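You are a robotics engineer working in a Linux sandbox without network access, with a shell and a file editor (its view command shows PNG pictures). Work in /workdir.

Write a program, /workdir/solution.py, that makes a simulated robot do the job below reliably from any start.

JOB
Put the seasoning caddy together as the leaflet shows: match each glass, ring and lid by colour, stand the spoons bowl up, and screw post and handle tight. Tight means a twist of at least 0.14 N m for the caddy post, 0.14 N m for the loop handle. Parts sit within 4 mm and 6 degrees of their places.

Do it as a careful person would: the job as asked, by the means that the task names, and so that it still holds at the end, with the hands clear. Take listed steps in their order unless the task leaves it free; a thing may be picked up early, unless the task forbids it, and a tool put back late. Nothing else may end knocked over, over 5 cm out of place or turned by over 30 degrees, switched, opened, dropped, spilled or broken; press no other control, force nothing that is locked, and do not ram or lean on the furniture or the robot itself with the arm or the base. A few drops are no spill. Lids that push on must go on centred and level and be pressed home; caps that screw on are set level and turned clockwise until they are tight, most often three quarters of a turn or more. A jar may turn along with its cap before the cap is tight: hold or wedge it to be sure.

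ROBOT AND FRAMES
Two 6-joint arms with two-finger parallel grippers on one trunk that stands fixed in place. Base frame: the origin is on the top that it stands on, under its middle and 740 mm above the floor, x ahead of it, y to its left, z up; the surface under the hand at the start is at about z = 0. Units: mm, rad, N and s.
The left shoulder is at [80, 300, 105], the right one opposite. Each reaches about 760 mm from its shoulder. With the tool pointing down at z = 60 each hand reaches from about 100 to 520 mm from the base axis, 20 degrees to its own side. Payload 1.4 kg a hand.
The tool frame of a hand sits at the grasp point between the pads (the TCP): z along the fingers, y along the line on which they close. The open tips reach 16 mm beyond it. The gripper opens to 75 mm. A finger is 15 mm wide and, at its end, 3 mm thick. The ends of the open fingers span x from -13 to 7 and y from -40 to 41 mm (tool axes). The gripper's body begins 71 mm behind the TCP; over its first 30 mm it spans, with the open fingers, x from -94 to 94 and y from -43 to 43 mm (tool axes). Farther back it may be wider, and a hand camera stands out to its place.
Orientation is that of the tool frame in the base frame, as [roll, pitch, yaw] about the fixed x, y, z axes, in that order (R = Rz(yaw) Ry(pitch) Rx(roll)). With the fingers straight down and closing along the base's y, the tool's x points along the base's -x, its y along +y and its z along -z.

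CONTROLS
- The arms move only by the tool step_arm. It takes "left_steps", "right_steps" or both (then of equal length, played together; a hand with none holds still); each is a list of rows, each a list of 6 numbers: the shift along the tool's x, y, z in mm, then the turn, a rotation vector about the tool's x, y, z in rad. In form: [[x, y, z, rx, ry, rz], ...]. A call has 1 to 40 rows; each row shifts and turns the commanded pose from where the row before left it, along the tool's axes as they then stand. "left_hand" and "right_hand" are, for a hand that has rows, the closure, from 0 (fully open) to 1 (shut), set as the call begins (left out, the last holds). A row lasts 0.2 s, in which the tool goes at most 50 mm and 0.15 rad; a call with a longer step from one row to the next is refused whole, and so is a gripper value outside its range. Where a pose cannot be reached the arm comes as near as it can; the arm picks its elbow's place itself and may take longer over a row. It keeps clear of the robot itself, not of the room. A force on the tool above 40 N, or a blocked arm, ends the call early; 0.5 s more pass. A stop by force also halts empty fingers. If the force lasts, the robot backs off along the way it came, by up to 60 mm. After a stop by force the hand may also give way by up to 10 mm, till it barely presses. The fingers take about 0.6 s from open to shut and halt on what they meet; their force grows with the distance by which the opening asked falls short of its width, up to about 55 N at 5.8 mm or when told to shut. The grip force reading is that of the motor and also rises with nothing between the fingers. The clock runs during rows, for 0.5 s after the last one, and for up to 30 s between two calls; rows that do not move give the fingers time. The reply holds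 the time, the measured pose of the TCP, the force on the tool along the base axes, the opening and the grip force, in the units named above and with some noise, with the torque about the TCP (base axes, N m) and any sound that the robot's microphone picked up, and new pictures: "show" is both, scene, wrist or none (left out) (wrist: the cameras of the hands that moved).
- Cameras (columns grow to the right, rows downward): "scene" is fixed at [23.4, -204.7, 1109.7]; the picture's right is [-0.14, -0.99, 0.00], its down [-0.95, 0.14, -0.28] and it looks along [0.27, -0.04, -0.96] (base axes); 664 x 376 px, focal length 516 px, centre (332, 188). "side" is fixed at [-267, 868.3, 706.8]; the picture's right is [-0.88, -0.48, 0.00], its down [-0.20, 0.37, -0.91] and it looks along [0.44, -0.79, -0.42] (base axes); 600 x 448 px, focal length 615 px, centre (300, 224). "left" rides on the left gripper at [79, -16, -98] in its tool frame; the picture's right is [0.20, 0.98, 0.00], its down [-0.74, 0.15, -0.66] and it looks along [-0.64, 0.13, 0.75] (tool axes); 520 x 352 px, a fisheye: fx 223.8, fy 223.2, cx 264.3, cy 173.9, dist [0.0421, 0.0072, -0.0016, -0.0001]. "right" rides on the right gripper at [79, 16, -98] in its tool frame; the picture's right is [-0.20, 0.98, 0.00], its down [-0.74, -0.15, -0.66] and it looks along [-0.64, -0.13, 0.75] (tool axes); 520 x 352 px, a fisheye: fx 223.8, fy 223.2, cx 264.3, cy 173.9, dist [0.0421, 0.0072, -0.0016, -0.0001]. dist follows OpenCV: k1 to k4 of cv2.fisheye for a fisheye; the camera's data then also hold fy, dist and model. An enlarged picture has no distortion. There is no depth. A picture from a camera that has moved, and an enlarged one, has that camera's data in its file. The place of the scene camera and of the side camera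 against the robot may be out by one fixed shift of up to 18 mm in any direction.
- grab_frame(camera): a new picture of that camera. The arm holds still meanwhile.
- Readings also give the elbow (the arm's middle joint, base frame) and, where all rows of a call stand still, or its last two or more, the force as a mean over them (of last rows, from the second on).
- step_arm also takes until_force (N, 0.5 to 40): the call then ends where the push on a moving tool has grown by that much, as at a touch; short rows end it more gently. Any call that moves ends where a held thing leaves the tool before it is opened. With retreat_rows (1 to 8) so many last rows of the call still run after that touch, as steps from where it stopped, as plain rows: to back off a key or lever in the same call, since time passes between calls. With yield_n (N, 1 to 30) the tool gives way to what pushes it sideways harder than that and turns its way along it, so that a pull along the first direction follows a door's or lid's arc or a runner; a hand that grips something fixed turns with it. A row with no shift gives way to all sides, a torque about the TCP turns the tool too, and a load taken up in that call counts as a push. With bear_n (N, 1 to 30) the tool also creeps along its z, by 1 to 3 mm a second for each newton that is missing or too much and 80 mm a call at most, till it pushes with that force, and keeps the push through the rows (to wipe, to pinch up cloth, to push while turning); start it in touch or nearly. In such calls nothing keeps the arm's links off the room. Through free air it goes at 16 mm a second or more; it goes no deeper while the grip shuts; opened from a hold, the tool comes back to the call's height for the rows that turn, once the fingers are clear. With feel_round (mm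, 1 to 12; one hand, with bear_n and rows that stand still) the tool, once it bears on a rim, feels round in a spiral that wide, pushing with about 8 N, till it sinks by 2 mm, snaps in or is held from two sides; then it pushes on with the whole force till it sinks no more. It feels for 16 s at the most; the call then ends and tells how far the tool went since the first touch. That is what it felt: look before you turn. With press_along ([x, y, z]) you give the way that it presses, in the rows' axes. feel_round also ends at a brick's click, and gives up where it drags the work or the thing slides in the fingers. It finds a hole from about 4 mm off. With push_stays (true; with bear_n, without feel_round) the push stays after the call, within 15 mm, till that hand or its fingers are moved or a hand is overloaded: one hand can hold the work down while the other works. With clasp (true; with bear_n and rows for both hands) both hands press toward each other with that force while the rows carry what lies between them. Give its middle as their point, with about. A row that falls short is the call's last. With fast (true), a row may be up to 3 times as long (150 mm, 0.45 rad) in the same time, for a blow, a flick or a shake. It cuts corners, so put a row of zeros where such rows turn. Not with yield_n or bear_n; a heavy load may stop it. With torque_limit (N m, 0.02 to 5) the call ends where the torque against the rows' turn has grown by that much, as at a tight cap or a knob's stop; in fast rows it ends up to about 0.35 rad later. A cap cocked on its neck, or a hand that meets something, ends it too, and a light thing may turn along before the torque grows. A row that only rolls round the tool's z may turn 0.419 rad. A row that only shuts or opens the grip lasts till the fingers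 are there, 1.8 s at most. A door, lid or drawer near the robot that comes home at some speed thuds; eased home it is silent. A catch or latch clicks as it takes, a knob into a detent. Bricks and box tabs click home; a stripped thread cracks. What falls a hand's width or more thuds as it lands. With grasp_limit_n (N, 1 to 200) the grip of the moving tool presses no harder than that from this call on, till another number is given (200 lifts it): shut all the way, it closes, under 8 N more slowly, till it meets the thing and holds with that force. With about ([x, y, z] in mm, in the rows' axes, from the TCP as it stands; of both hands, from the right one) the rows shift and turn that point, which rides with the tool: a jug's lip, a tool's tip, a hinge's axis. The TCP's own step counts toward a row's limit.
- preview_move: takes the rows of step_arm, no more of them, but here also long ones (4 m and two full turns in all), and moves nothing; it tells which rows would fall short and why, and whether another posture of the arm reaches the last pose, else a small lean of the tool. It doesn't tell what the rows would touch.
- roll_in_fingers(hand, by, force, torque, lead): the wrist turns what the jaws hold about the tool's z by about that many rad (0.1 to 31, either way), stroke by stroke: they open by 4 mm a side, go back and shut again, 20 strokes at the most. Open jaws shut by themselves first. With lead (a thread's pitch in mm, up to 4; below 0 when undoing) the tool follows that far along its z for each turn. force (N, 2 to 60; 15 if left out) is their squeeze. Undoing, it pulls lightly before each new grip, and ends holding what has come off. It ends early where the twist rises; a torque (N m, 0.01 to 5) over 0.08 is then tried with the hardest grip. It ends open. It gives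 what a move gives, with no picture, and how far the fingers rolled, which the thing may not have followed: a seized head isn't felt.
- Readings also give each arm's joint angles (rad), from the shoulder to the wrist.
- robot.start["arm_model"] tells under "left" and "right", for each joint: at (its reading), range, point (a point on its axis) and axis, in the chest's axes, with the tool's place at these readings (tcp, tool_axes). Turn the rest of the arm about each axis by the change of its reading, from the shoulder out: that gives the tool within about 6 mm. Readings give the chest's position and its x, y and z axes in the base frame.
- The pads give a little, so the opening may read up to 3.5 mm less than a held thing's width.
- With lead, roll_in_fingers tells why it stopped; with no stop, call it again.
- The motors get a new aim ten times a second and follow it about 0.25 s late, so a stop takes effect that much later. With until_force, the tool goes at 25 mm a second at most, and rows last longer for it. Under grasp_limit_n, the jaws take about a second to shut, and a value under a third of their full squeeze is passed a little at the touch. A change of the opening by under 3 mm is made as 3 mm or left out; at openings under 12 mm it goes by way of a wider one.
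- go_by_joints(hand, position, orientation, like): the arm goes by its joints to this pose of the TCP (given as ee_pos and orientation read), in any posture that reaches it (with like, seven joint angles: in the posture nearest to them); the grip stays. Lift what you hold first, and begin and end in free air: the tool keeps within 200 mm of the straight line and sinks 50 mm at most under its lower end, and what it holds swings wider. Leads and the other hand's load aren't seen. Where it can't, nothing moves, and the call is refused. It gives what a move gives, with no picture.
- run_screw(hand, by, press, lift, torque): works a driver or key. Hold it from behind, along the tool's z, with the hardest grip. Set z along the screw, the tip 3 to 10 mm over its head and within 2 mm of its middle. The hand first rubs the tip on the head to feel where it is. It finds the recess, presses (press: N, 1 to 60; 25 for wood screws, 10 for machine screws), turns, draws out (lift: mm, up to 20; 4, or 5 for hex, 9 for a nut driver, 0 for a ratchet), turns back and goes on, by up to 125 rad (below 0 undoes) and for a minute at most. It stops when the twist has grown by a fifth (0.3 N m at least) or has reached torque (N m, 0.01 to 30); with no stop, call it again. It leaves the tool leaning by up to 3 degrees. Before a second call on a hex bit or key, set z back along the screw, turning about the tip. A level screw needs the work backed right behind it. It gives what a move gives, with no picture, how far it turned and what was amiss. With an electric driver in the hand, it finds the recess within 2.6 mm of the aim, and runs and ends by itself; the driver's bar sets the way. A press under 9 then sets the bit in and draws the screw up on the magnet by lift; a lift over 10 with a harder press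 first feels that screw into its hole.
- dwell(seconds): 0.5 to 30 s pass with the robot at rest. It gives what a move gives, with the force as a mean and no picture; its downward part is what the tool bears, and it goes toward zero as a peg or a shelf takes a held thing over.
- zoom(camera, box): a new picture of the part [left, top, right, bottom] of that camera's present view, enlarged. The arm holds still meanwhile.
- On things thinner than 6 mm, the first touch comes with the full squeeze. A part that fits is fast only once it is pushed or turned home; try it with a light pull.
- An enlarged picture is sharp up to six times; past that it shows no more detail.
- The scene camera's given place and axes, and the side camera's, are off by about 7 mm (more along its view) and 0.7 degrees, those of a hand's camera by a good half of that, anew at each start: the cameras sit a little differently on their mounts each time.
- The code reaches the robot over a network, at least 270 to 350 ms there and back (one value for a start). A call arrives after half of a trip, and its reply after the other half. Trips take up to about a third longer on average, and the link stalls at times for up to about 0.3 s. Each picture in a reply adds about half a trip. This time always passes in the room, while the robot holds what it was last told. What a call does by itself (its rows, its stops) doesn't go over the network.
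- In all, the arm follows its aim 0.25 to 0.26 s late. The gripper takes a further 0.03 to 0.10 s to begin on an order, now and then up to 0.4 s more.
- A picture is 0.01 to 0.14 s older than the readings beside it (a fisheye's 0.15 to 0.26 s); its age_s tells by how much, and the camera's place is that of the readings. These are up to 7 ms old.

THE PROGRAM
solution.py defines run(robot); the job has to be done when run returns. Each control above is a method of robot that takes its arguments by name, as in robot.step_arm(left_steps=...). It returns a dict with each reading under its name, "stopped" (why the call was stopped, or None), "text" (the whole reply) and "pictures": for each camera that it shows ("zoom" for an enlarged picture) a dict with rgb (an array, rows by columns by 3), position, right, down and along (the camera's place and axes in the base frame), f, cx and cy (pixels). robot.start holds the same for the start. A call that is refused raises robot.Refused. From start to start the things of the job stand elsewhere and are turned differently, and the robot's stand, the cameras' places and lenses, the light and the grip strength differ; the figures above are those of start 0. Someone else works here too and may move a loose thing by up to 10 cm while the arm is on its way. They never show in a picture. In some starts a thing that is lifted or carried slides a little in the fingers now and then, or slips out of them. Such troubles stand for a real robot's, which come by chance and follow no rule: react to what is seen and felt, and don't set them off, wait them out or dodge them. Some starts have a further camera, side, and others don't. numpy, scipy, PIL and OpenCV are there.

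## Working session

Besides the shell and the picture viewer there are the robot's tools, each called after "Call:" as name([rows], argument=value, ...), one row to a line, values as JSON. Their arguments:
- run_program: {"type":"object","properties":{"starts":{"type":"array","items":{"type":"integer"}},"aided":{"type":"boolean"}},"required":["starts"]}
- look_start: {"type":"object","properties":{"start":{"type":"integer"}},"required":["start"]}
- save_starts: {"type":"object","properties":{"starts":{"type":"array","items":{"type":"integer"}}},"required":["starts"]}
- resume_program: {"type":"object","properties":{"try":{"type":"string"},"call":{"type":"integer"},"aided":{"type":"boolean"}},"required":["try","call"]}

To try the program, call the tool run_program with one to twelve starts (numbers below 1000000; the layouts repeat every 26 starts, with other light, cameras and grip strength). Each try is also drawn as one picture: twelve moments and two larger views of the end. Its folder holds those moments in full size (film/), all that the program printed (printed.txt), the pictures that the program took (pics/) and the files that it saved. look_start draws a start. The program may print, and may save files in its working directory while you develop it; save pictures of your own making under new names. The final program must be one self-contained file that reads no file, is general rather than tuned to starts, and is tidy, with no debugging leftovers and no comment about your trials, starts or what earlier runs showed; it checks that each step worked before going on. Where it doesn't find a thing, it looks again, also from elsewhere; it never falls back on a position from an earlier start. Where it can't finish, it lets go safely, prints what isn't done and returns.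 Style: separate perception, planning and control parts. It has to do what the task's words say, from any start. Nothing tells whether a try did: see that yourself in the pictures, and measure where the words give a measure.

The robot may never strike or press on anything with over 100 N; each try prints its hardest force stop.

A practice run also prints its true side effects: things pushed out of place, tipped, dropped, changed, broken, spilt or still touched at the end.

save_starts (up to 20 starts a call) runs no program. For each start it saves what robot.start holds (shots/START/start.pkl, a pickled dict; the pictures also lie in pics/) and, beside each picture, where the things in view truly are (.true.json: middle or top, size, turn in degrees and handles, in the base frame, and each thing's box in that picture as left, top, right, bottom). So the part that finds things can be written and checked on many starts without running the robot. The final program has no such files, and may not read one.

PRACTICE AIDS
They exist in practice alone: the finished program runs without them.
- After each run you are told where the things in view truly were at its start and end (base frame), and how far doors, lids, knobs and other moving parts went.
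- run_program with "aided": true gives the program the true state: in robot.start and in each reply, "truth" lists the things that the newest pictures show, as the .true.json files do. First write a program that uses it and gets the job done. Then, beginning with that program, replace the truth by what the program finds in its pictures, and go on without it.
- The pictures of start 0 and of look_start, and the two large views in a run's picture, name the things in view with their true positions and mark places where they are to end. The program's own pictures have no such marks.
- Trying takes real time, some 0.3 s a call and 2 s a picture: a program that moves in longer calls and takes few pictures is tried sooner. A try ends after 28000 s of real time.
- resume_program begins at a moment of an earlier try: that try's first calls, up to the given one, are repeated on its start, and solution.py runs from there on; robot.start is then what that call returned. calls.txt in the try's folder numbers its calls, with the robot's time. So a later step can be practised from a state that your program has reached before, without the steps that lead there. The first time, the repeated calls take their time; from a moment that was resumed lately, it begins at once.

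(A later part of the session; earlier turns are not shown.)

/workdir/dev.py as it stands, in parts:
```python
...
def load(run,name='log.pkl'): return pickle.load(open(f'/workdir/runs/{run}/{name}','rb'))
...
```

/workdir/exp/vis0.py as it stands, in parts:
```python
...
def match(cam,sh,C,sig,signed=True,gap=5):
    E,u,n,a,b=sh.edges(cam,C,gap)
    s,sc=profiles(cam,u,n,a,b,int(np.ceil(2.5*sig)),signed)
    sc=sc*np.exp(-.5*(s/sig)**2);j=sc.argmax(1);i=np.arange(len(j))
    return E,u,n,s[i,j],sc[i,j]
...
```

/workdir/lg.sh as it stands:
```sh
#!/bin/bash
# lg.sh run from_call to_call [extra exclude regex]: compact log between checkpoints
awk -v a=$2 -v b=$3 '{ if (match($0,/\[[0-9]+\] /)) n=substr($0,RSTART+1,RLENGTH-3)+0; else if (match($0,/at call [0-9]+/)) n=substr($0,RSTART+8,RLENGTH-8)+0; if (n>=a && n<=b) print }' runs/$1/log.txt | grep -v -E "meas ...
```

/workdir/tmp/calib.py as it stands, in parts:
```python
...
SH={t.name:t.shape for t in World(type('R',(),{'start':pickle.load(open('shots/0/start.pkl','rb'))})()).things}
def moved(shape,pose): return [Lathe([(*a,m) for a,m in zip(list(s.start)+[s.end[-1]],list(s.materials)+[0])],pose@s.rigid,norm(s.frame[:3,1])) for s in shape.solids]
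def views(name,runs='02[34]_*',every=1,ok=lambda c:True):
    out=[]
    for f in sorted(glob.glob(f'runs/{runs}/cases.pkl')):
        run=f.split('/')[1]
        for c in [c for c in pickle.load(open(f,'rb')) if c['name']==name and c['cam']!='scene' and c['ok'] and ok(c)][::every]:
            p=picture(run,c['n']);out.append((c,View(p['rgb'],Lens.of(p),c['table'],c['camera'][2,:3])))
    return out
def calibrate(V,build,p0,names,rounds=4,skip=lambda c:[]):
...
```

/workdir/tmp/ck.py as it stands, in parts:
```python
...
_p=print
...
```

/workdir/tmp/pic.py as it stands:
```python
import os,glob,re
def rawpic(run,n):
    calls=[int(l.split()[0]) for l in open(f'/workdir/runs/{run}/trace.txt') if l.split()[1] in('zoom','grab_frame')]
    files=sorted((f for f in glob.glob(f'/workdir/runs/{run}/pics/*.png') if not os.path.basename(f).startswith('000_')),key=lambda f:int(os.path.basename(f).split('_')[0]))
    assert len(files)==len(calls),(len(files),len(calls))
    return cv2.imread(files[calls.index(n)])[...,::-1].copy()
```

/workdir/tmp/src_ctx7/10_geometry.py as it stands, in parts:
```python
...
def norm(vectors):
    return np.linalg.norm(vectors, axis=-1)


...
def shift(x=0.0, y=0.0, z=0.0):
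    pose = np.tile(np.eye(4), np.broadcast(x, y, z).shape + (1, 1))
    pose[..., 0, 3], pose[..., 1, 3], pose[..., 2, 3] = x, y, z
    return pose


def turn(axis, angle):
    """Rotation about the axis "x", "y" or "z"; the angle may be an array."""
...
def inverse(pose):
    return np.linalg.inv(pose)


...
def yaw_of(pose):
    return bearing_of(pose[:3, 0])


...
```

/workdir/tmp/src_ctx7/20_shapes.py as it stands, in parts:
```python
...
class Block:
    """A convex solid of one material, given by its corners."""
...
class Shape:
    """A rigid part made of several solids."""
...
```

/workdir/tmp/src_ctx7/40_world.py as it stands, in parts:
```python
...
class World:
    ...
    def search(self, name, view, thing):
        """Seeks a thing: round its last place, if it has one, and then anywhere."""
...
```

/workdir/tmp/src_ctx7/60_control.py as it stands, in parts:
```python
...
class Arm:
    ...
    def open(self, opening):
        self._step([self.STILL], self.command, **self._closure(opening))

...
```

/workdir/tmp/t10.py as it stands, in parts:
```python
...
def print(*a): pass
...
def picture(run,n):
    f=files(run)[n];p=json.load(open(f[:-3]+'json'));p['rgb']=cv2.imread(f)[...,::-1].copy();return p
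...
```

```bash
cd /workdir && cat tmp/t10.py; echo ------; cat tmp/calib.py; echo -----; cat tmp/c1.py; echo ----; cat sub.py; cat exp/drop.py; ls runs
```

```text
"""replays the looks of spoon steps; prints the error at the last look before pressing"""
exec(open('tmp/ck.py').read());exec(open('tmp/pic.py').read())
import re,json,functools
def print(*a): pass
cv2.imwrite=lambda *a:None
World.measure=[c.cell_contents for c in World.measure.__closure__ if callable(c.cell_contents)][0]
@functools.cache
def files(run):
    calls=[int(l.split()[0]) for l in open(f'/workdir/runs/{run}/trace.txt') if l.split()[1] in('zoom','grab_frame')]
    fs=sorted((f for f in glob.glob(f'/workdir/runs/{run}/pics/*.png') if not os.path.basename(f).startswith('000_')),key=lambda f:int(os.path.basename(f).split('_')[0]))
    return dict(zip(calls,fs))
def picture(run,n):
    f=files(run)[n];p=json.load(open(f[:-3]+'json'));p['rgb']=cv2.imread(f)[...,::-1].copy();return p
def steps(run):
    out={};g=open(f'/workdir/runs/{run}/steps.pkl','rb')
    while True:
        try: s=pickle.load(g);out[s['n']]=s
        except EOFError: return out
def aligned(w,thing,half,truth,key):
    cen=apply(thing.pose,[0,0,half]);t=min((t for t in truth if key in t['name']),key=lambda t:norm(cen-t['centre']));A=[];B=[];P={t.name:t.pose for t in w.things}
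    for nm,hh,key in [(k+' lid',14.5,k+' lid') for k in RINGS]+[('ring frame',26,'frame'),('foot',40,'foot'),('red glass',38,'chilli'),('white glass',38,'sugar'),('yellow glass',38,'fish'),('green glass',38,'vinegar'),('loop handle',39,'handle')]:
        tt=[x for x in truth if key in x['name']];a=apply(P[nm],[0,0,hh])
        if tt and norm(a[:2]-cen[:2])<160: A.append(a);B.append(tt[0]['centre'])
    A=np.array(A);B=np.array(B,float);Rr=Rotation.align_vectors(B-B.mean(0),A-A.mean(0))[0].as_matrix()
    return Rr@(cen-A.mean(0))+B.mean(0)-t['centre']
def episodes():
    for f in sorted(glob.glob('/workdir/runs/02[134]_*/log.txt')):
        run=f.split('/')[-2];L=open(f).read().split('== checkpoint ')
        if not os.path.exists(f'/workdir/runs/{run}/steps.pkl'): continue
        for part in L:
            m=re.match(r'(?:\d+|dropped) spoon \d at call (\d+)',part);before=part.split('pressed')[0]
            if m and 'pressed' in part and '(0, 0, 65)' in before and before.count('pick ')==1 and 'Trouble' not in before.split('pick ')[1]:
                ns=sorted({int(x) for x in re.findall(r'\[(\d+)\] measure',before.split('pick ')[1])})
                if 'dropped' not in m[0] or run=='024_start4': yield run,int(m[1]),ns[:-1]
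def replay(run,n0,ns,verbose=False):
    DEV.clear();DEV['robot']=None;g=open(f'/workdir/runs/{run}/ck_{n0:04d}.pkl','rb');n,DEV['start0']=pickle.load(g);job=DevUnpickler.__call__ if 0 else None
    job=DEV['job']=DevUnpickler(g).load();w=job.world;cs=pickle.load(open(f'/workdir/runs/{run}/cases.pkl','rb'));S=steps(run);T={t.name:t for t in w.things}
    spoon=None
    for n in range(n0+1,ns[-1]+1):
        if n in S:
            h=S[n]['hand'];w.tools[h].reading=read_pose(S[n]['reply'],h);w.openings[h]=S[n]['reply'][h+'_opening']
            if 'grasp_limit_n' in S[n]['kw']: w.gripped(h,spoon,SPOON_GRIPS[0][0]);H=[inhand(w,h,spoon)]
        if n in ns:
            here=[c for c in cs if c['n']==n];v=w._view(here[0]['cam'],picture(run,n));spoon=T[here[-1]['name']] if 'spoon' in here[-1]['name'] else spoon
            for c in here:
                if not(SKIP and T[c['name']].held and len(here)>1): w.measure(c['cam'],v,T[c['name']])
            if spoon is not None and spoon.held: H.append(inhand(w,h,spoon))
    if VERBOSE:
        e=aligned(w,spoon,57.5,here[0]['truth'],'spoon');true=H[-1][:3]-e@w.tools[h].pose[:3,:3];R=(turn('z',-heading_of(w.tools[h].pose))@w.tools[h].pose)[:3,:3]
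        _p(run,n,'pitch',np.array([x[3] for x in H[:2]+H[-1:]]).round(1),'err',*[(R@(x[:3]-true))[::2].round(1) for x in H[:3]+H[-1:]],'true',true.round(1),'mount',step_between(w.mounts[h],w.cameras[h].local)[:3].round(1))
    h=here[0]['cam'];e=turn('z',-heading_of(w.tools[h].pose))[:3,:3]@aligned(w,spoon,57.5,here[0]['truth'],'spoon')
    cov=w.estimate.expect(spoon,w.frame)[1];rel=inverse(w.frame.pose)@spoon.pose
    return np.r_[e,math.sqrt(cov[0,0]+cov[1,1]),rel[:2,3]]
SKIP=VERBOSE=False
def inhand(w,h,s):
    L=w.cameras[h].local@inverse(w.cameras[h].pose)@s.pose;return np.r_[apply(L,[0,0,57.5]),math.atan2(L[0,2],-L[2,2])/DEG]
def newspoon(r=4.35,c=1.5,top=70,mid=99.4,half=15.8,sq=.26):
    SPOON.__init__(Lathe([(0,0,WOOD),(r-c,0,WOOD),(r,c,WOOD),(r,top-c,WOOD),(r-c,top,WOOD),(1.85,top,MIRROR),(1.85,85,MIRROR),(0,85,MIRROR)]),
      Lathe([(11*math.sin(a),mid-half*math.cos(a),MIRROR) for a in np.linspace(0,math.pi,13)],squash=sq))
def swell(px,mm):
    src=open('/workdir/src/30_vision.py').read();src=src[src.index('def fit_shape'):src.index('def colour_agreement')]
    exec(src.replace('1 / 0.35**2',f'1/({px}**2+({mm}*view.lens.focal[0]/norm(apply(expected,shape.centre)))**2)'),globals())
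def study(label):
    out=np.array([replay(*e) for e in episodes()]);_p(label,len(out),'mean',out[:,:4].mean(0),'sd',out[:,:3].std(0),'\n  ',out[:,0].round(1),flush=True)
if __name__=='__main__':
    exec(sys.argv[1] if len(sys.argv)>1 else '');study(sys.argv[1:])
------
"""calibrates model dimensions over recorded wrist views"""
exec(open('tmp/t10.py').read().split("if __name__")[0])
from scipy.spatial import cKDTree
SH={t.name:t.shape for t in World(type('R',(),{'start':pickle.load(open('shots/0/start.pkl','rb'))})()).things}
def moved(shape,pose): return [Lathe([(*a,m) for a,m in zip(list(s.start)+[s.end[-1]],list(s.materials)+[0])],pose@s.rigid,norm(s.frame[:3,1])) for s in shape.solids]
def views(name,runs='02[34]_*',every=1,ok=lambda c:True):
    out=[]
    for f in sorted(glob.glob(f'runs/{runs}/cases.pkl')):
        run=f.split('/')[1]
        for c in [c for c in pickle.load(open(f,'rb')) if c['name']==name and c['cam']!='scene' and c['ok'] and ok(c)][::every]:
            p=picture(run,c['n']);out.append((c,View(p['rgb'],Lens.of(p),c['table'],c['camera'][2,:3])))
    return out
def calibrate(V,build,p0,names,rounds=4,skip=lambda c:[]):
    p=np.array(p0,float);poses=[c['pose'] for c,v in V]
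    for it,tol in enumerate([3,2,1.5,1.3,1.3,1.3][:rounds]):
        H=np.eye(len(p))/3**2;g=(p0-p)/3**2;res=[];keep=[];sw=[]
        for k,(c,v) in enumerate(V):
            tool=inverse(c['mount']);W=inverse(c['camera']);sc=[(fingers_shape(c['opening']),tool),(PALM,tool)]+[(SH[n],W@P) for n,P in c['poses'].items() if n!=c['name'] and n not in skip(c)]
            sh=build(p,c);e=visible_edges(v,sh,poses[k],sc,4.)
            if len(e.points)<20: keep.append(None);continue
            o,w=match_edges(v,e,tol);J=[]
            for i in range(len(p)):
                q=p.copy();q[i]+=.3;e2=visible_edges(v,build(q,c),poses[k],[],1.);d,j=cKDTree(np.c_[e2.pixels,6*e2.normals]).query(np.c_[e.pixels,6*e.normals])
                J.append(np.where(d<5,((e2.pixels[j]-e.pixels)*e.normals).sum(1)/.3,0))
            A=np.c_[edge_motion(v.lens,e,poses[k]),np.ones(len(o))];B=np.array(J).T;pri=np.diag([1/25]*3+[1/(2*DEG)**2]*3+[1/.35**2]);x=np.zeros(7)
            for _ in range(5): ww=w/(1+((o-A@x)/(.5*tol))**2)/.3**2/max(1,w.sum()/25);x=np.linalg.solve(A.T*ww@A+pri,A.T*ww@o)
            S=np.linalg.inv(A.T*ww@A+pri);AB=A.T*ww@B;H+=B.T*ww@B-AB.T@S@AB;g+=B.T*ww@(o-A@x);keep.append((x,S@AB));res.append(np.sqrt((ww*(o-A@x)**2).sum()/ww.sum()));sw.append(x[6])
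        dp=np.linalg.solve(H,g);p+=dp
        for k,kk in enumerate(keep):
            if kk: poses[k]=poses[k]@twist((kk[0]-kk[1]@dp)[:6])
        _p(it,len(res),'rms %.2f swell %.2f'%(np.mean(res),np.mean(sw)),dict(zip(names,p.round(2).tolist())),'sd',np.sqrt(np.diag(np.linalg.inv(H))),flush=True)
def rack_spoons(c): return [k for k,P in c['poses'].items() if k.startswith('spoon ') and 'rack' not in k and norm(P[:2,3]-c['poses']['spoon rack'][:2,3])<100 and P[2,3]<8]
if __name__=='__main__': exec(sys.argv[1])
-----
newspoon()
V=views('spoon rack',every=2)
def build(p,c):
    L,Wd,H,R,z0=p;s=[box(L,Wd,H,WOOD)]+[Lathe([(0,0,HOLE),(R,0,HOLE),(R,.05,HOLE),(0,.05,HOLE)],shift(x,0,H)) for x in RACK_HOLES]
    for k in rack_spoons(c):
        x=(inverse(c['poses']['spoon rack'])@c['poses'][k])[0,3];s+=moved(SPOON,shift(min(RACK_HOLES,key=lambda h:abs(h-x)),0,z0)@turn('z',math.pi/2))
    return Shape(*s)
calibrate(V,build,[234,60,32,6.3,5],'L W H R z0'.split(),5,rack_spoons)
----
def sub(f,a,b):
    s=open(f).read();assert s.count(a)==1,(f,a,s.count(a));open(f,'w').write(s.replace(a,b))
DROP={'ring frame':.5,'glass':.4,'lid':.75,'spoon':.5};UPTO=99;ATTEMPTS=6
def install_drops(job):
    rng=np.random.default_rng(int(abs(job.world.foot.pose[0,3])*100)%9973)
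    left={t.name:sum(p for k,p in DROP.items() if k in t.name)>rng.random() for t in job.world.things}
    follow=Arm.follow
    def hooked(arm,poses,speed=150.,**kw):
        p=arm.load
        if p is not None and speed==100 and not kw and left.get(p.name,0)>0 and not RESUME and len(poses)>8:
            left[p.name]-=1;k=int(1+(len(poses)-7)*rng.random()**1.3)
            follow(arm,poses[:k+1],speed);arm.load=None
            arm._drive(arm._timed(poses[k:k+4],speed,True),**arm._closure(min(75,arm.opening+14)));arm.open(0.);arm.load=p
            print('DROPPED',p.name,'at',apply(p.pose,p.shape.centre),k,len(poses));checkpoint('dropped '+p.name)
            raise Trouble('dropped on purpose')
        return follow(arm,poses,speed,**kw)
    Arm.follow=hooked
def run(robot):
    job=dev_begin(robot)
    try:
        try:
            if not RESUME: job.begin()
            install_drops(job);failed=0
            for k,step in enumerate(job.steps):
                if k<=UPTO and not step.done and (step.seat.base is job.world.foot or any(s.done and s.part is step.seat.base for s in job.steps)):
                    checkpoint(f'{k} {step.part.name}')
                    if RESUME and any(a.load is not None for a in job.arms.values()): job.recover(step)
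                    try: job.perform(step)
                    except Trouble as t:
                        print('FAILED',t);failed+=1
                        for arm in job.arms.values(): job.stand_down(arm)
                        step.part.sure=True
            if UPTO>=15 and not failed:
                checkpoint('review');job.review()
                for step in job.steps:
                    if not step.done: print('REVIEW FAILED',step.part.name);job.perform(step)
        except Trouble: print(traceback.format_exc())
        for arm in job.arms.values(): job.stand_down(arm)
        checkpoint('end')
    except Exception: print(traceback.format_exc())
    finally: dev_end()
002_start0
003_start0
004_start0
004_start7
005_start12
005_start2
006_start0
007_start0
008_start1
009_start1
010_start0
010_start1
010_start2
010_start3
010_start5
010_start8
011_start3
012_start3
013_start3
014_start3
014_start4
015_start3
016_start3
017_start0
017_start1
017_start2
017_start3
018_start2
019_start0
019_start1
019_start4
019_start8
020_start0
020_start1
021_start1
021_start12
021_start2
021_start6
022_start0
022_start12
022_start3
022_start5
023_start12
023_start3
023_start5
023_start9
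024_start10
024_start4
024_start7
024_start8
```

```bash
cd /workdir && (time python3 tmp/t10.py "newspoon()" > tmp/o1.txt 2>&1 &
python3 tmp/t10.py "newspoon();RACK.__init__(box(231.6,60.5,32,WOOD),*[Lathe([(0,0,HOLE),(5.5,0,HOLE),(5.5,.05,HOLE),(0,.05,HOLE)],shift(x,0,32)) for x in RACK_HOLES])" > tmp/o2.txt 2>&1; wait); cat tmp/o1.txt tmp/o2.txt | tail -20
```

```text
['newspoon()'] 17 mean [ 1.11 -0.28 -0.64  0.8 ] sd [1.05 0.37 1.07] 
   [0.2 0.3 0.9 0.  0.9 1.2 0.2 0.  0.1 2.5 2.5 0.4 3.3 2.6 0.5 2.3 1. ]
['newspoon();RACK.__init__(box(231.6,60.5,32,WOOD),*[Lathe([(0,0,HOLE),(5.5,0,HOLE),(5.5,.05,HOLE),(0,.05,HOLE)],shift(x,0,32)) for x in RACK_HOLES])'] 17 mean [ 0.49 -0.23 -0.29  0.57] sd [0.93 0.37 0.9 ] 
   [-0.3 -0.2  0.1 -0.1  0.6  0.2 -0.5 -0.4  0.   1.4  1.9 -0.1  2.1  2.2 -0.4  1.7  0.3]
real	1m13.170s
user	1m11.496s
sys	0m0.941s
```

```bash
cd /workdir && python3 - <<'E'
import pickle,glob,json,os
import numpy as np
for run in ['024_start8']:
    cs=pickle.load(open(f'runs/{run}/cases.pkl','rb'))
    print([ (c['n'],c['cam']) for c in cs if c['name']=='spoon rack' and c['cam']!='scene'][:20])
    print([ (c['n'],c['cam']) for c in cs if c['name']=='stand' and c['cam']!='scene'][:20])
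    c=[c for c in cs if c['name']=='spoon rack' and c['cam']!='scene'][0]
    for t in c['truth']: print(t)
E
cat shots/0/pics/000_scene.true.json | python3 -c "
import json,sys
d=json.load(sys.stdin)
for t in (d if isinstance(d,list) else d.get('things',d)): print({k:v for k,v in t.items() if k!='box'})" | cut -c1-250
```

```text
[(718, 'right'), (720, 'right'), (746, 'right'), (748, 'right'), (773, 'right'), (776, 'right'), (796, 'right'), (798, 'right')]
[(33, 'left'), (36, 'left'), (562, 'left'), (564, 'left')]
{'name': 'caddy foot', 'centre': [366.0, -128.0, 40.0], 'size': [174.0, 174.0, 80.0], 'yaw': -74.0, 'tilt': 0, 'foot_top_z': [0.0, 80.0]}
{'name': 'chilli flakes glass', 'centre': [398.0, -96.0, 54.0], 'size': [55.0, 55.0, 76.0], 'yaw': -112.0, 'tilt': 0, 'foot_top_z': [16.0, 92.0]}
{'name': 'red lid', 'centre': [397.0, -95.0, 100.0], 'size': [57.0, 57.0, 29.0], 'yaw': -56.0, 'tilt': 0, 'foot_top_z': [85.0, 114.0]}
{'name': 'seasoning spoon', 'centre': [249.0, -496.0, 63.0], 'size': [22.0, 9.0, 115.0], 'yaw': -108.0, 'tilt': 0, 'foot_top_z': [5.0, 120.0]}
{'name': 'sugar glass', 'centre': [399.0, -163.0, 54.0], 'size': [55.0, 55.0, 76.0], 'yaw': 138.0, 'tilt': 0, 'foot_top_z': [16.0, 92.0]}
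{'name': 'white lid', 'centre': [399.0, -162.0, 100.0], 'size': [57.0, 57.0, 29.0], 'yaw': -9.0, 'tilt': 0, 'foot_top_z': [85.0, 114.0]}
{'name': 'seasoning spoon', 'centre': [306.0, -514.0, 63.0], 'size': [22.0, 9.0, 115.0], 'yaw': -108.0, 'tilt': 0, 'foot_top_z': [5.0, 120.0]}
{'name': 'fish sauce glass', 'centre': [334.0, -160.0, 54.0], 'size': [55.0, 55.0, 76.0], 'yaw': -54.0, 'tilt': 0, 'foot_top_z': [16.0, 92.0]}
{'name': 'yellow lid', 'centre': [334.0, -160.0, 100.0], 'size': [57.0, 57.0, 29.0], 'yaw': -120.0, 'tilt': 0, 'foot_top_z': [85.0, 114.0]}
{'name': 'seasoning spoon', 'centre': [363.0, -533.0, 63.0], 'size': [22.0, 9.0, 115.0], 'yaw': -108.0, 'tilt': 0, 'foot_top_z': [5.0, 120.0]}
{'name': 'vinegar glass', 'centre': [334.0, -95.0, 54.0], 'size': [55.0, 55.0, 76.0], 'yaw': -84.0, 'tilt': 0, 'foot_top_z': [16.0, 92.0]}
{'name': 'green lid', 'centre': [334.0, -94.0, 100.0], 'size': [57.0, 57.0, 29.0], 'yaw': -31.0, 'tilt': 0, 'foot_top_z': [85.0, 114.0]}
{'name': 'seasoning spoon', 'centre': [420.0, -552.0, 63.0], 'size': [22.0, 9.0, 115.0], 'yaw': -108.0, 'tilt': 0, 'foot_top_z': [5.0, 120.0]}
{'name': 'ring frame', 'centre': [366.0, -128.0, 42.0], 'size': [149.0, 149.0, 52.0], 'yaw': -91.0, 'tilt': 0, 'foot_top_z': [16.0, 68.0]}
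{'name': 'caddy post', 'centre': [366.0, -128.0, 100.0], 'size': [22.0, 22.0, 64.0], 'yaw': -178.0, 'tilt': 0, 'foot_top_z': [68.0, 132.0]}
{'name': 'loop handle', 'centre': [366.0, -128.0, 159.0], 'size': [61.0, 22.0, 78.0], 'yaw': -149.0, 'tilt': 0, 'foot_top_z': [120.0, 198.0]}
{'name': 'caddy foot', 'centre': [305.0, -187.0, 40.0], 'size': [174.0, 174.0, 80.0], 'yaw': -81.0, 'tilt': 0, 'foot_top_z': [0.0, 80.0]}
{'name': 'chilli flakes glass', 'centre': [455.0, -298.0, 38.0], 'size': [55.0, 55.0, 76.0], 'yaw': -88.0, 'tilt': 0, 'foot_top_z': [0.0, 76.0]}
{'name': 'red lid', 'centre': [505.0, -460.0, 15.0], 'size': [57.0, 57.0, 29.0], 'yaw': -60.0, 'tilt': 0, 'foot_top_z': [0.0, 29.0]}
{'name': 'seasoning spoon', 'centre': [267.0, -598.0, 63.0], 'size': [22.0, 9.0, 115.0], 'yaw': -95.0, 'tilt': 6, 'foot_top_z': [4.0, 121.0]}
{'name': 'sugar glass', 'centre': [331.0, -341.0, 38.0], 'size': [55.0, 55.0, 76.0], 'yaw': -76.0, 'tilt': 0, 'foot_top_z': [0.0, 76.0]}
{'name': 'white lid', 'centre': [386.0, -477.0, 15.0], 'size': [57.0, 57.0, 29.0], 'yaw': -60.0, 'tilt': 0, 'foot_top_z': [0.0, 29.0]}
{'name': 'seasoning spoon', 'centre': [324.0, -624.0, 63.0], 'size': [22.0, 9.0, 115.0], 'yaw': -111.0, 'tilt': 0, 'foot_top_z': [5.0, 120.0]}
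{'name': 'fish sauce glass', 'centre': [144.0, -87.0, 38.0], 'size': [55.0, 55.0, 76.0], 'yaw': -96.0, 'tilt': 0, 'foot_top_z': [0.0, 76.0]}
{'name': 'yellow lid', 'centre': [114.0, 22.0, 15.0], 'size': [57.0, 57.0, 29.0], 'yaw': -107.0, 'tilt': 0, 'foot_top_z': [0.0, 29.0]}
{'name': 'seasoning spoon', 'centre': [381.0, -644.0, 63.0], 'size': [22.0, 9.0, 115.0], 'yaw': -111.0, 'tilt': 0, 'foot_top_z': [5.0, 120.0]}
{'name': 'vinegar glass', 'centre': [228.0, -355.0, 38.0], 'size': [55.0, 55.0, 76.0], 'yaw': -103.0, 'tilt': 0, 'foot_top_z': [0.0, 76.0]}
{'name': 'green lid', 'centre': [296.0, -481.0, 15.0], 'size': [57.0, 57.0, 29.0], 'yaw': -80.0, 'tilt': 0, 'foot_top_z': [0.0, 29.0]}
{'name': 'seasoning spoon', 'centre': [437.0, -665.0, 63.0], 'size': [22.0, 9.0, 115.0], 'yaw': -110.0, 'tilt': 0, 'foot_top_z': [5.0, 120.0]}
{'name': 'ring frame', 'centre': [405.0, 66.0, 26.0], 'size': [149.0, 149.0, 52.0], 'yaw': -92.0, 'tilt': 0, 'foot_top_z': [0.0, 52.0]}
{'name': 'caddy post', 'centre': [419.0, 220.0, 44.0], 'size': [22.0, 22.0, 64.0], 'yaw': -85.0, 'tilt': 0, 'foot_top_z': [12.0, 76.0]}
{'name': 'loop handle', 'centre': [513.0, 229.0, 51.0], 'size': [61.0, 22.0, 78.0], 'yaw': -85.0, 'tilt': 0, 'foot_top_z': [12.0, 90.0]}
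```

```bash
cd /workdir && python3 - <<'E'
import sys
sys.argv=['x']
exec(open('tmp/t10.py').read().split("if __name__")[0])
a=picture('024_start8',718)['rgb'];b=picture('024_start8',720)['rgb'];c=picture('024_start8',33)['rgb'];d=picture('024_start8',564)['rgb']
_p(a.shape,b.shape,c.shape,d.shape)
from PIL import Image
ims=[cv2.resize(x,(700,700),interpolation=cv2.INTER_CUBIC) for x in (a,b,c,d)]
Image.fromarray(np.vstack([np.hstack(ims[:2]),np.hstack(ims[2:])])).save('tmp/m.png')
E
```

```text
(520, 520, 3) (520, 520, 3) (520, 520, 3) (520, 520, 3)
```

View /workdir/tmp/m.png

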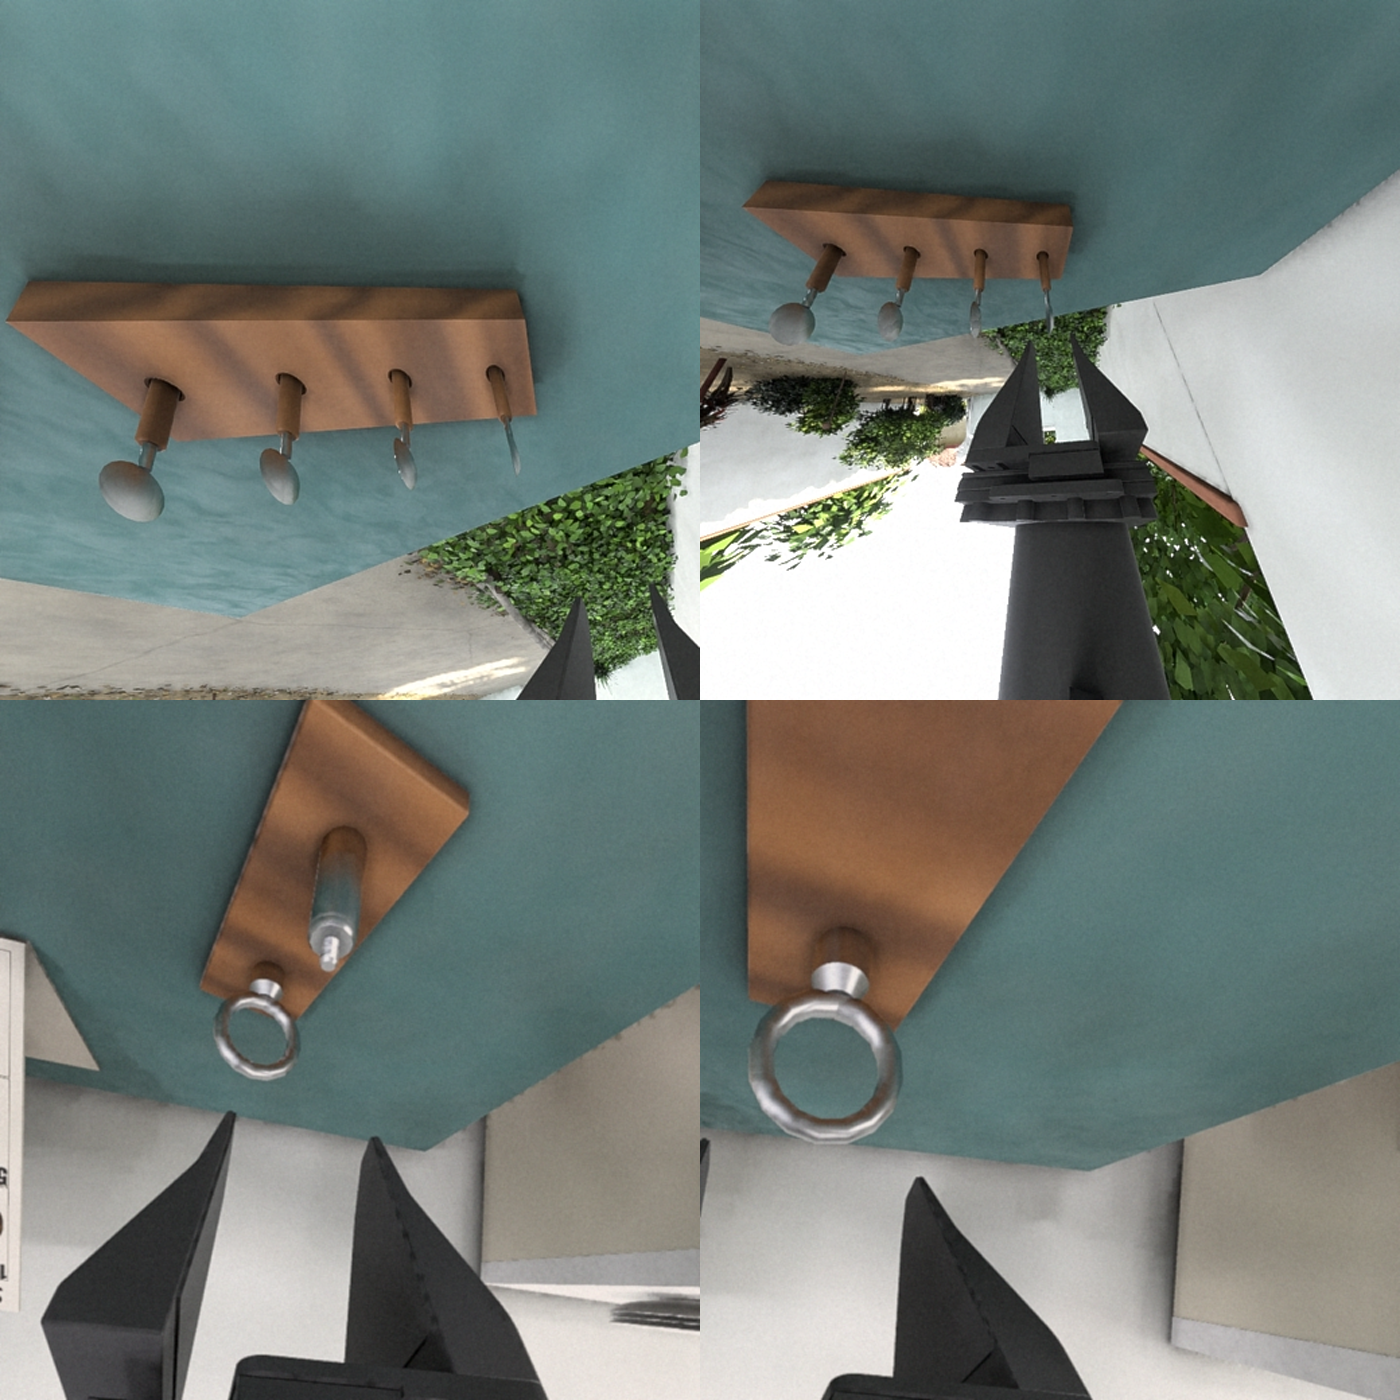

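```bash
cd /workdir && cat tmp/c2.py; cat > tmp/c3.py <<'E'
V=views('stand',every=2)
def bevel(L,W,H,c):
    pts=[]
    for sx in(-1,1):
        for sy in(-1,1):
            for z,zz in((0,c),(H,H-c)):
                pts+=[(sx*(L/2-c),sy*(W/2-c),z),(sx*L/2,sy*(W/2-c),zz),(sx*(L/2-c),sy*W/2,zz)]
    return Block(pts,WOOD)
def on(c): return [k for k in('post','loop handle') if norm(c['poses'][k][:2,3]-c['poses']['stand'][:2,3])<60 and abs(c['poses'][k][2,3]-12)<2 and c['poses'][k][2,2]>.99]
def build(p,c):
    L,Wd,H,ch,px=p;s=[bevel(L,Wd,H,ch)]
    for k in on(c):
        P=inverse(c['poses']['stand'])@c['poses'][k];s+=moved(SH[k],shift(math.copysign(px,P[0,3]),0,H)@turn('z',yaw_of(P)))
    return Shape(*s)
calibrate(V,build,[180,75,12,1.5,47.5],'L W H c px'.split(),5,on)
E
time python3 tmp/calib.py "exec(open('tmp/c3.py').read())" | tail -3
```

```text
def on(c): return [k for k in ('post','loop handle') if norm(c['poses'][k][:2,3]-c['poses']['stand'][:2,3])<55 and abs(c['poses'][k][2,3]-12)<3]
V=views('stand',every=2)
def build(p,c):
    L,Wd,H=p;s=[box(L,Wd,H,WOOD)]
    for k in on(c):
        P=inverse(c['poses']['stand'])@c['poses'][k];s+=moved(SH[k],shift(math.copysign(47.5,P[0,3]),0,H)@turn('z',math.pi/2))
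    return Shape(*s)
calibrate(V,build,[178,75,12],'L W H'.split(),5,on)
V=views('foot',every=25,ok=lambda c:norm(c['poses']['ring frame'][:2,3]-c['poses']['foot'][:2,3])<2 and c['poses']['ring frame'][2,3]<17)
def build(p,c):
    R,cr,cz,low=p;P=inverse(c['poses']['foot'])@c['poses']['ring frame']
    return Shape(Lathe([(0,low,WOOD),(R,low,WOOD),(R,16-cz,WOOD),(R-cr,16,WOOD),(0,16,WOOD)]),*moved(FRAME,shift(z=16)@turn('z',yaw_of(P))))
calibrate(V,build,[86.8,2.5,2.4,0],'R cr cz low'.split(),5,lambda c:['ring frame'])
2 32 rms 0.39 swell -0.08 {'L': 179.86, 'W': 75.38, 'H': 11.0, 'c': 1.34, 'px': 46.99} sd [0.09 0.05 0.08 0.09 0.08]
3 32 rms 0.35 swell -0.06 {'L': 179.7, 'W': 75.28, 'H': 10.89, 'c': 1.27, 'px': 46.83} sd [0.16 0.06 0.13 0.1  0.09]
4 32 rms 0.35 swell -0.05 {'L': 179.55, 'W': 75.2, 'H': 10.76, 'c': 1.24, 'px': 46.67} sd [0.16 0.06 0.13 0.1  0.09]
real	0m12.545s
user	0m11.999s
sys	0m0.498s
```

```bash
cd /workdir && python3 - <<'E'
import glob,re
for f in sorted(glob.glob('runs/02[0-4]_*/log.txt')):
    L=open(f).read().split('== checkpoint ');out=[]
    for p in L:
        if re.match(r'(\d+|dropped) spoon',p):
            out.append('/'.join(re.findall(r'pressed to (\S+)',p)))
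    if out: print(f.split('/')[1],out)
E
W=200 ./lg.sh 024_start4 780 800 'measure (red|green|white|yellow|ring|foot)' | head -50
```

```text
021_start1 ['20.6', '16.8', '16.5', '17.2']
021_start6 ['17.5', '20.3', '18.3', '16.9']
022_start0 ['', '36.2/33.4/34.1/35.5/31.3/31.1/32.9/31.5/31.5/33.2/30.8/30.8/32.2/30.5/30.8', '', '']
022_start12 ['', '34.8/18.2', '', '18.1']
022_start3 ['', '', '', '']
022_start5 ['', '22.7', '', '17.5']
023_start5 ['15.9', '23.3', '18.8', '17.7']
023_start9 ['13.9', '23.6', '20.1', '20.6']
024_start10 ['', '23.4', '', '19.0', '', '33.2/21.2']
024_start4 ['21.7', '', '32.2/31.6/31.4/32.8/33.5/33.6/31.1/30.4/29.3/32.5/30.6/28.9/32.4/29.9/28.3', '20.2', '21.5']
024_start7 ['15.2', '14.5', '', '15.5', '19.2']
024_start8 ['19.5', '22.7', '20.1', '', '20.3']
 [782] right red lid: q 0.89 d [0.3 -1. -0.4] [-0. 0.1 -0.8] m1 s0.4 T[382 -93 100] y-98 t0 err[1.3 -4.6 -0.2]
 [782] right white lid: q 0.93 d [-0.1 -0. -0.1] [-0. 0. -0.] m0 s0.6 T[380 -162 100] y-95 t0 err[1.6 -4. -0.5]
 [782] right green lid: q 0.93 d [0.6 -0.2 0.3] [0. -0.1 -0.1] m6 s0.6 T[313 -94 100] y7 t0 err[2.4 -4.1 -0.1]
 [782] right yellow lid: q 0.90 d [0. -0.1 0.1] [-0. 0.1 0.] m1 s0.6 T[314 -158 100] y-115 t0 err[2.2 -3.6 0.1]
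 [782] right ring frame: q 0.83 d [-0.2 0. 0.2] [0.1 0. 0.1] m1 s0.4 T[347 -127 42] y-91 t0 err[1.4 -3.7 0.1]
 [782] right foot: q 1.00 d [-0.7 -0.2 1.3] [0.1 -0. -0.3] m7 s0.4 T[348 -127 40] y-75 t0 err[1.4 -3.3 0.1]
 [782] right spoon 2: q 0.91 d [-0.5 -0.4 0.4] [0.1 -0.3 0.1] m0 s0.2 T[343 -63 121] y31 t2 err[5.6 -2.3 -2.9]
offset [-1.11 1.19 41.44] s0.2
 [785] right red lid: q 0.90 d [-0. 0.3 0.] [-0. 0.1 0.2] m0 s0.5 T[382 -93 100] y-98 t0 err[1.3 -4.4 -0.4]
 [785] right white lid: q 0.93 d [0. 0.1 -0.] [-0.1 0. 0.] m0 s0.6 T[380 -162 100] y-95 t0 err[1.5 -4. -0.6]
 [785] right green lid: q 0.95 d [0.2 0. 0.2] [0. -0. -0.] m1 s0.6 T[313 -94 100] y7 t0 err[2.4 -4.1 -0.1]
 [785] right yellow lid: q 0.93 d [-0. -0. 0.] [0. 0.1 0.] m0 s0.6 T[314 -158 100] y-115 t0 err[2.1 -3.5 0.]
 [785] right ring frame: q 0.84 d [-0.2 0.1 0.2] [0.1 0. 0.1] m1 s0.4 T[347 -127 42] y-91 t0 err[1.4 -3.7 0.1]
 [785] right foot: q 1.00 d [-0.6 -0.1 1.2] [0.2 -0. -0.1] m5 s0.4 T[348 -127 40] y-75 t0 err[1.3 -3.3 0.1]
 [785] right spoon 2: q 0.83 d [-0.6 -0.5 0.6] [0.1 -0.4 -0.] m0 s0.2 T[346 -63 118] y31 t2 err[4.6 -3. -2.1]
offset [0.9 0.47 39.23] s0.2
 [787] right red lid: q 0.93 d [-0.9 0.9 -0.2] [0. 0.1 1.2] m1 s0.5 T[382 -93 100] y-98 t0 err[0.5 -3.5 -0.5]
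 [787] right white lid: q 0.84 d [-1. 0.1 -0.2] [0. 0. -1.] m0 s0.6 T[380 -162 100] y-95 t0 err[1.1 -3.1 -0.7]
 [787] right green lid: q 0.94 d [0. -0. 0.2] [0.1 -0.1 -0.] m1 s0.6 T[313 -94 100] y7 t0 err[2.2 -3.4 -0.2]
 [787] right yellow lid: q 0.90 d [-0. -0.1 0.] [0. -0. 0.] m0 s0.6 T[314 -158 100] y-115 t0 err[1.9 -2.8 -0.]
 [787] right ring frame: q 0.81 d [-0.1 0.1 0.2] [0.1 0. 0.2] m1 s0.4 T[347 -127 42] y-91 t0 err[1.1 -3.1 0.1]
 [787] right foot: q 0.98 d [-0.5 -0.1 1.1] [0.1 0. -0.4] m5 s0.4 T[348 -127 40] y-75 t0 err[1. -2.7 0.1]
 [787] right spoon 2: q 0.78 d [-0.5 -0.4 0.1] [0.1 -0.4 0.] m0 s0.7 T[345 -64 111] y31 t2 err[4.8 -1.5 -2.1]
offset [1.32 0.74 32.24] s0.7
pressed to 32.2
 [790] right red lid: q 0.97 d [-0.4 -0.3 -0.3] [-0.1 0. 0.] m0 s0.5 T[382 -93 100] y-98 t0 err[0.9 -3.7 -0.6]
 [790] right white lid: q 0.88 d [-0. -0.1 -0.1] [0. -0. -0.] m0 s0.6 T[380 -162 100] y-95 t0 err[1.2 -3.2 -0.8]
 [790] right green lid: q 0.95 d [0.1 -0.1 0.1] [0.1 -0. -0.] m1 s0.7 T[313 -94 100] y7 t0 err[2.1 -3.5 -0.2]
 [790] right yellow lid: q 0.92 d [0.1 -0.1 -0.] [0.1 -0. 0.] m0 s0.6 T[314 -158 100] y-115 t0 err[1.9 -2.9 -0.1]
 [790] right ring frame: q 0.78 d [-0.1 0.1 0.1] [0. -0. 0.1] m0 s0.4 T[347 -127 42] y-91 t0 err[1.1 -3.1 0.1]
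 [790] right foot: q 0.96 d [-0.2 0. 0.6] [-0. 0. -0.] m1 s0.4 T[348 -127 40] y-75 t0 err[1.1 -2.8 0.1]
 [790] right spoon 2: q 0.84 d [-0.3 -0.3 0.5] [0.2 -0.5 0.1] m1 s2.3 T[348 -62 111] y31 t4 err[4.9 -2.2 -2.7]
offset [5.74 2.92 31.64] s2.3
pressed to 31.6
 [793] right red lid: q 0.94 d [-0.5 0.2 -0.1] [-0. 0.1 0.5] m0 s0.5 T[382 -93 100] y-98 t0 err[0.8 -3.7 -0.7]
 [793] right white lid: q 0.77 d [-0.2 -0.1 -0.1] [0. -0. -0.] m1 s0.6 T[380 -162 100] y-95 t0 err[1.3 -3.3 -0.8]
 [793] right green lid: q 0.94 d [-0.1 0.1 0.1] [0.1 0. 0.] m1 s0.7 T[313 -94 100] y7 t0 err[2.1 -3.5 -0.2]
 [793] right yellow lid: q 0.90 d [0. -0. -0.1] [0. -0.1 -0.] m0 s0.6 T[314 -158 100] y-115 t0 err[1.9 -2.9 -0.1]
 [793] right ring frame: q 0.80 d [-0.2 0. 0.2] [0. -0. 0.1] m0 s0.4 T[347 -127 42] y-91 t0 err[1.1 -3.1 0.1]
 [793] right foot: q 1.00 d [-0.2 0.2 0.4] [0. 0. 0.2] m1 s0.4 T[348 -127 40] y-75 t0 err[1.1 -2.9 0.1]
 [793] right spoon 2: q 0.89 d [-0.7 -0.6 1.] [0.1 -0.6 0.] m2 s2.6 T[350 -61 111] y32 t6 err[5. -2. -3.]
offset [8.14 4.47 31.42] s2.6
pressed to 31.4
Trouble: the spoon 2 stops 11 mm short of its place.
 [798] right red lid: q 0.77 d [0.8 0.9 0.5] [0.1 0. 0.1] m2 s0.6 T[382 -93 100] y-98 t0 err[0.9 -3.7 -0.7]
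 [798] right white lid: q 1.00 d [-0.1 -0. 0.1] [-0. -0. -0.] m0 s0.6 T[380 -162 100] y-95 t0 err[1.3 -3.3 -0.8]
 [798] right green lid: q 0.86 d [-0.2 -0.1 0.1] [-0. 0. 0.] m1 s0.7 T[313 -94 100] y7 t0 err[2.1 -3.6 -0.2]
 [798] right yellow lid: q 0.90 d [-0.1 -0.1 0.1] [0. 0.1 0.] m0 s0.6 T[314 -158 100] y-115 t0 err[2. -3. -0.1]
 [798] right ring frame: q 0.84 d [-0.3 0.1 0.3] [0.1 0. 0.1] m1 s0.4 T[347 -127 42] y-91 t0 err[1.2 -3.1 0.1]
 [798] right foot: q 1.00 d [-0.4 0.2 0.8] [0. -0. 0.1] m1 s0.4 T[348 -127 40] y-75 t0 err[1.2 -2.9 0.1]
```

```bash
cd /workdir && python3 - <<'E'
import glob,re
tot={}
for f in sorted(glob.glob('runs/0[12][0-9]_*/log.txt')):
    t=open(f).read();L=t.splitlines();out=[];last=None
    for l in L:
        m=re.match(r'pick (.*?) (left|right) ',l)
        if m: last=m[1];k=re.sub(r'\d|red |green |white |yellow ','',last).strip();tot.setdefault(k,[0,0])[0]+=1
        if re.search('Trouble.*(slipped|left the tool)',l): out.append(last);tot.setdefault(k,[0,0])[1]+=1
    if out or 'pick' in t: print(f.split('/')[1],len(re.findall('\npick ',t)),out)
print(tot)
E
```

```text
017_start0 0 []Traceback (most recent call last):
  File "<stdin>", line 8, in <module>
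NameError: name 'k' is not defined
```

```bash
cd /workdir && python3 - <<'E'
import glob,re
tot={}
for f in sorted(glob.glob('runs/0[12][0-9]_*/log.txt')):
    t=open(f).read();L=t.splitlines();out=[];last=k='?'
    for l in L:
        m=re.match(r'pick (.*?) (left|right) ',l)
        if m: last=m[1];k=re.sub(r'\d|red |green |white |yellow ','',last).strip();tot.setdefault(k,[0,0])[0]+=1
        if re.search('Trouble.*(slipped|left the tool)',l): out.append(last);tot.setdefault(k,[0,0])[1]+=1
    if out or 'pick' in t: print(f.split('/')[1],len(re.findall('\npick ',t)),out)
print(tot)
E
```

```text
017_start0 0 []
017_start1 0 ['?']
017_start2 0 []
019_start0 15 []
019_start1 8 []
019_start4 13 []
019_start8 16 []
021_start1 16 []
021_start12 4 []
021_start2 13 ['loop handle']
021_start6 16 []
022_start0 15 ['loop handle']
022_start12 17 ['loop handle', 'spoon 4']
022_start3 8 ['post']
022_start5 13 []
023_start12 7 []
023_start3 9 ['post', 'green glass', 'green glass']
023_start5 19 []
023_start9 18 []
024_start10 23 ['ring frame']
024_start4 23 ['red lid']
024_start7 28 []
024_start8 26 ['white glass', 'white glass']
{'?': [0, 1], 'ring frame': [24, 1], 'post': [26, 2], 'glass': [85, 4], 'lid': [85, 1], 'loop handle': [29, 3], 'spoon': [58, 1]}
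```

```bash
cd /workdir && cat tmp/ck.py; for r in 024_start4 024_start10 024_start7; do echo "#### $r"; grep -E '^(DROPPED|Trouble|FAILED|pick|== checkpoint)' runs/$r/log.txt | awk '/checkpoint (12|13|14|15) |checkpoint dropped spoon/{f=1} f' | sed -E 's/Grip\(point=//; s/, along=.*\) ([-0-9]+ [-0-9]+ [0-9.]+)$/ \1/' | cut -c1-110 | uniq | head -45; done
```

```text
import os;os.environ['OMP_NUM_THREADS']=os.environ['OPENBLAS_NUM_THREADS']='1'
exec(open('dev.py').read())
_p=print
exec(open('devhooks.py').read());print=_p
def loadck(f):
    DEV.clear();DEV['robot']=None;g=open(f,'rb');n,DEV['start0']=pickle.load(g);DEV['job']=DevUnpickler(g).load();return DEV['job']
#### 024_start4
== checkpoint 12 spoon 3 at call 739, clock 1721.8, real 2265
pick spoon 3 right (0, 0, 65), width=8.7 291 25 7.2
DROPPED spoon 3 at [ 385.53 -445.03  270.63] 22 84
== checkpoint dropped spoon 3 at call 751, clock 1756.0, real 2301
Trouble: dropped on purpose.
pick spoon 2 right (0, 0, 65), width=8.7 291 25 7.0
Trouble: the spoon 2 stops 11 mm short of its place.
Trouble: the spoon 2 stops 14 mm short of its place.
Trouble: the spoon 2 stops 9 mm short of its place.
Trouble: the spoon 2 stops 8 mm short of its place.
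FAILED the spoon 2 could not be fitted
Trouble: there is no place for the spoon 2.
== checkpoint 13 spoon 3 at call 884, clock 2044.2, real 2886
Trouble: the spoon 2 is not seen where it should be.
Trouble: no hand can bring the spoon 2 to its place.
FAILED the spoon 2 could not be fitted
== checkpoint 14 spoon 1 at call 934, clock 2112.3, real 3018
pick spoon 1 right (0, 0, 65), width=8.7 291 25 7.4
== checkpoint end at call 961, clock 2198.4, real 3106
#### 024_start10
== checkpoint dropped spoon 4 at call 680, clock 1590.4, real 2088
Trouble: dropped on purpose.
pick spoon 3 right (0, 0, 65), width=8.7 284 35 9.3
== checkpoint 12 spoon 4 at call 720, clock 1690.0, real 2203
pick spoon 2 right (0, 0, 65), width=8.7 283 25 7.6
DROPPED spoon 2 at [ 360.5  -368.33  125.64] 10 75
== checkpoint dropped spoon 2 at call 733, clock 1721.0, real 2230
Trouble: dropped on purpose.
pick spoon 1 right (0, 0, 65), width=8.7 283 25 7.4
== checkpoint 13 spoon 4 at call 774, clock 1815.0, real 2349
Trouble: no hand can bring the spoon 4 to its place.
FAILED the spoon 4 could not be fitted
== checkpoint 14 spoon 2 at call 797, clock 1829.2, real 2395
pick spoon 2 right (0, 0, 52), width=8.7 60 -30 15.8
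== checkpoint end at call 834, clock 1965.5, real 2587
#### 024_start7
== checkpoint 12 spoon 3 at call 900, clock 2299.0, real 3182
pick spoon 3 right (0, 0, 65), width=8.7 288 30 7.1
== checkpoint 13 spoon 2 at call 930, clock 2385.0, real 3308
pick spoon 2 right (0, 0, 65), width=8.7 289 30 8.5
DROPPED spoon 2 at [ 404.04 -250.31  129.2 ] 31 61
== checkpoint dropped spoon 2 at call 944, clock 2423.1, real 3358
Trouble: dropped on purpose.
pick spoon 2 right (0, 0, 65), width=8.7 354 20 8.0
== checkpoint 14 spoon 1 at call 980, clock 2506.4, real 3468
pick spoon 1 right (0, 0, 65), width=8.7 289 25 7.1
== checkpoint end at call 1005, clock 2576.8, real 3549
```

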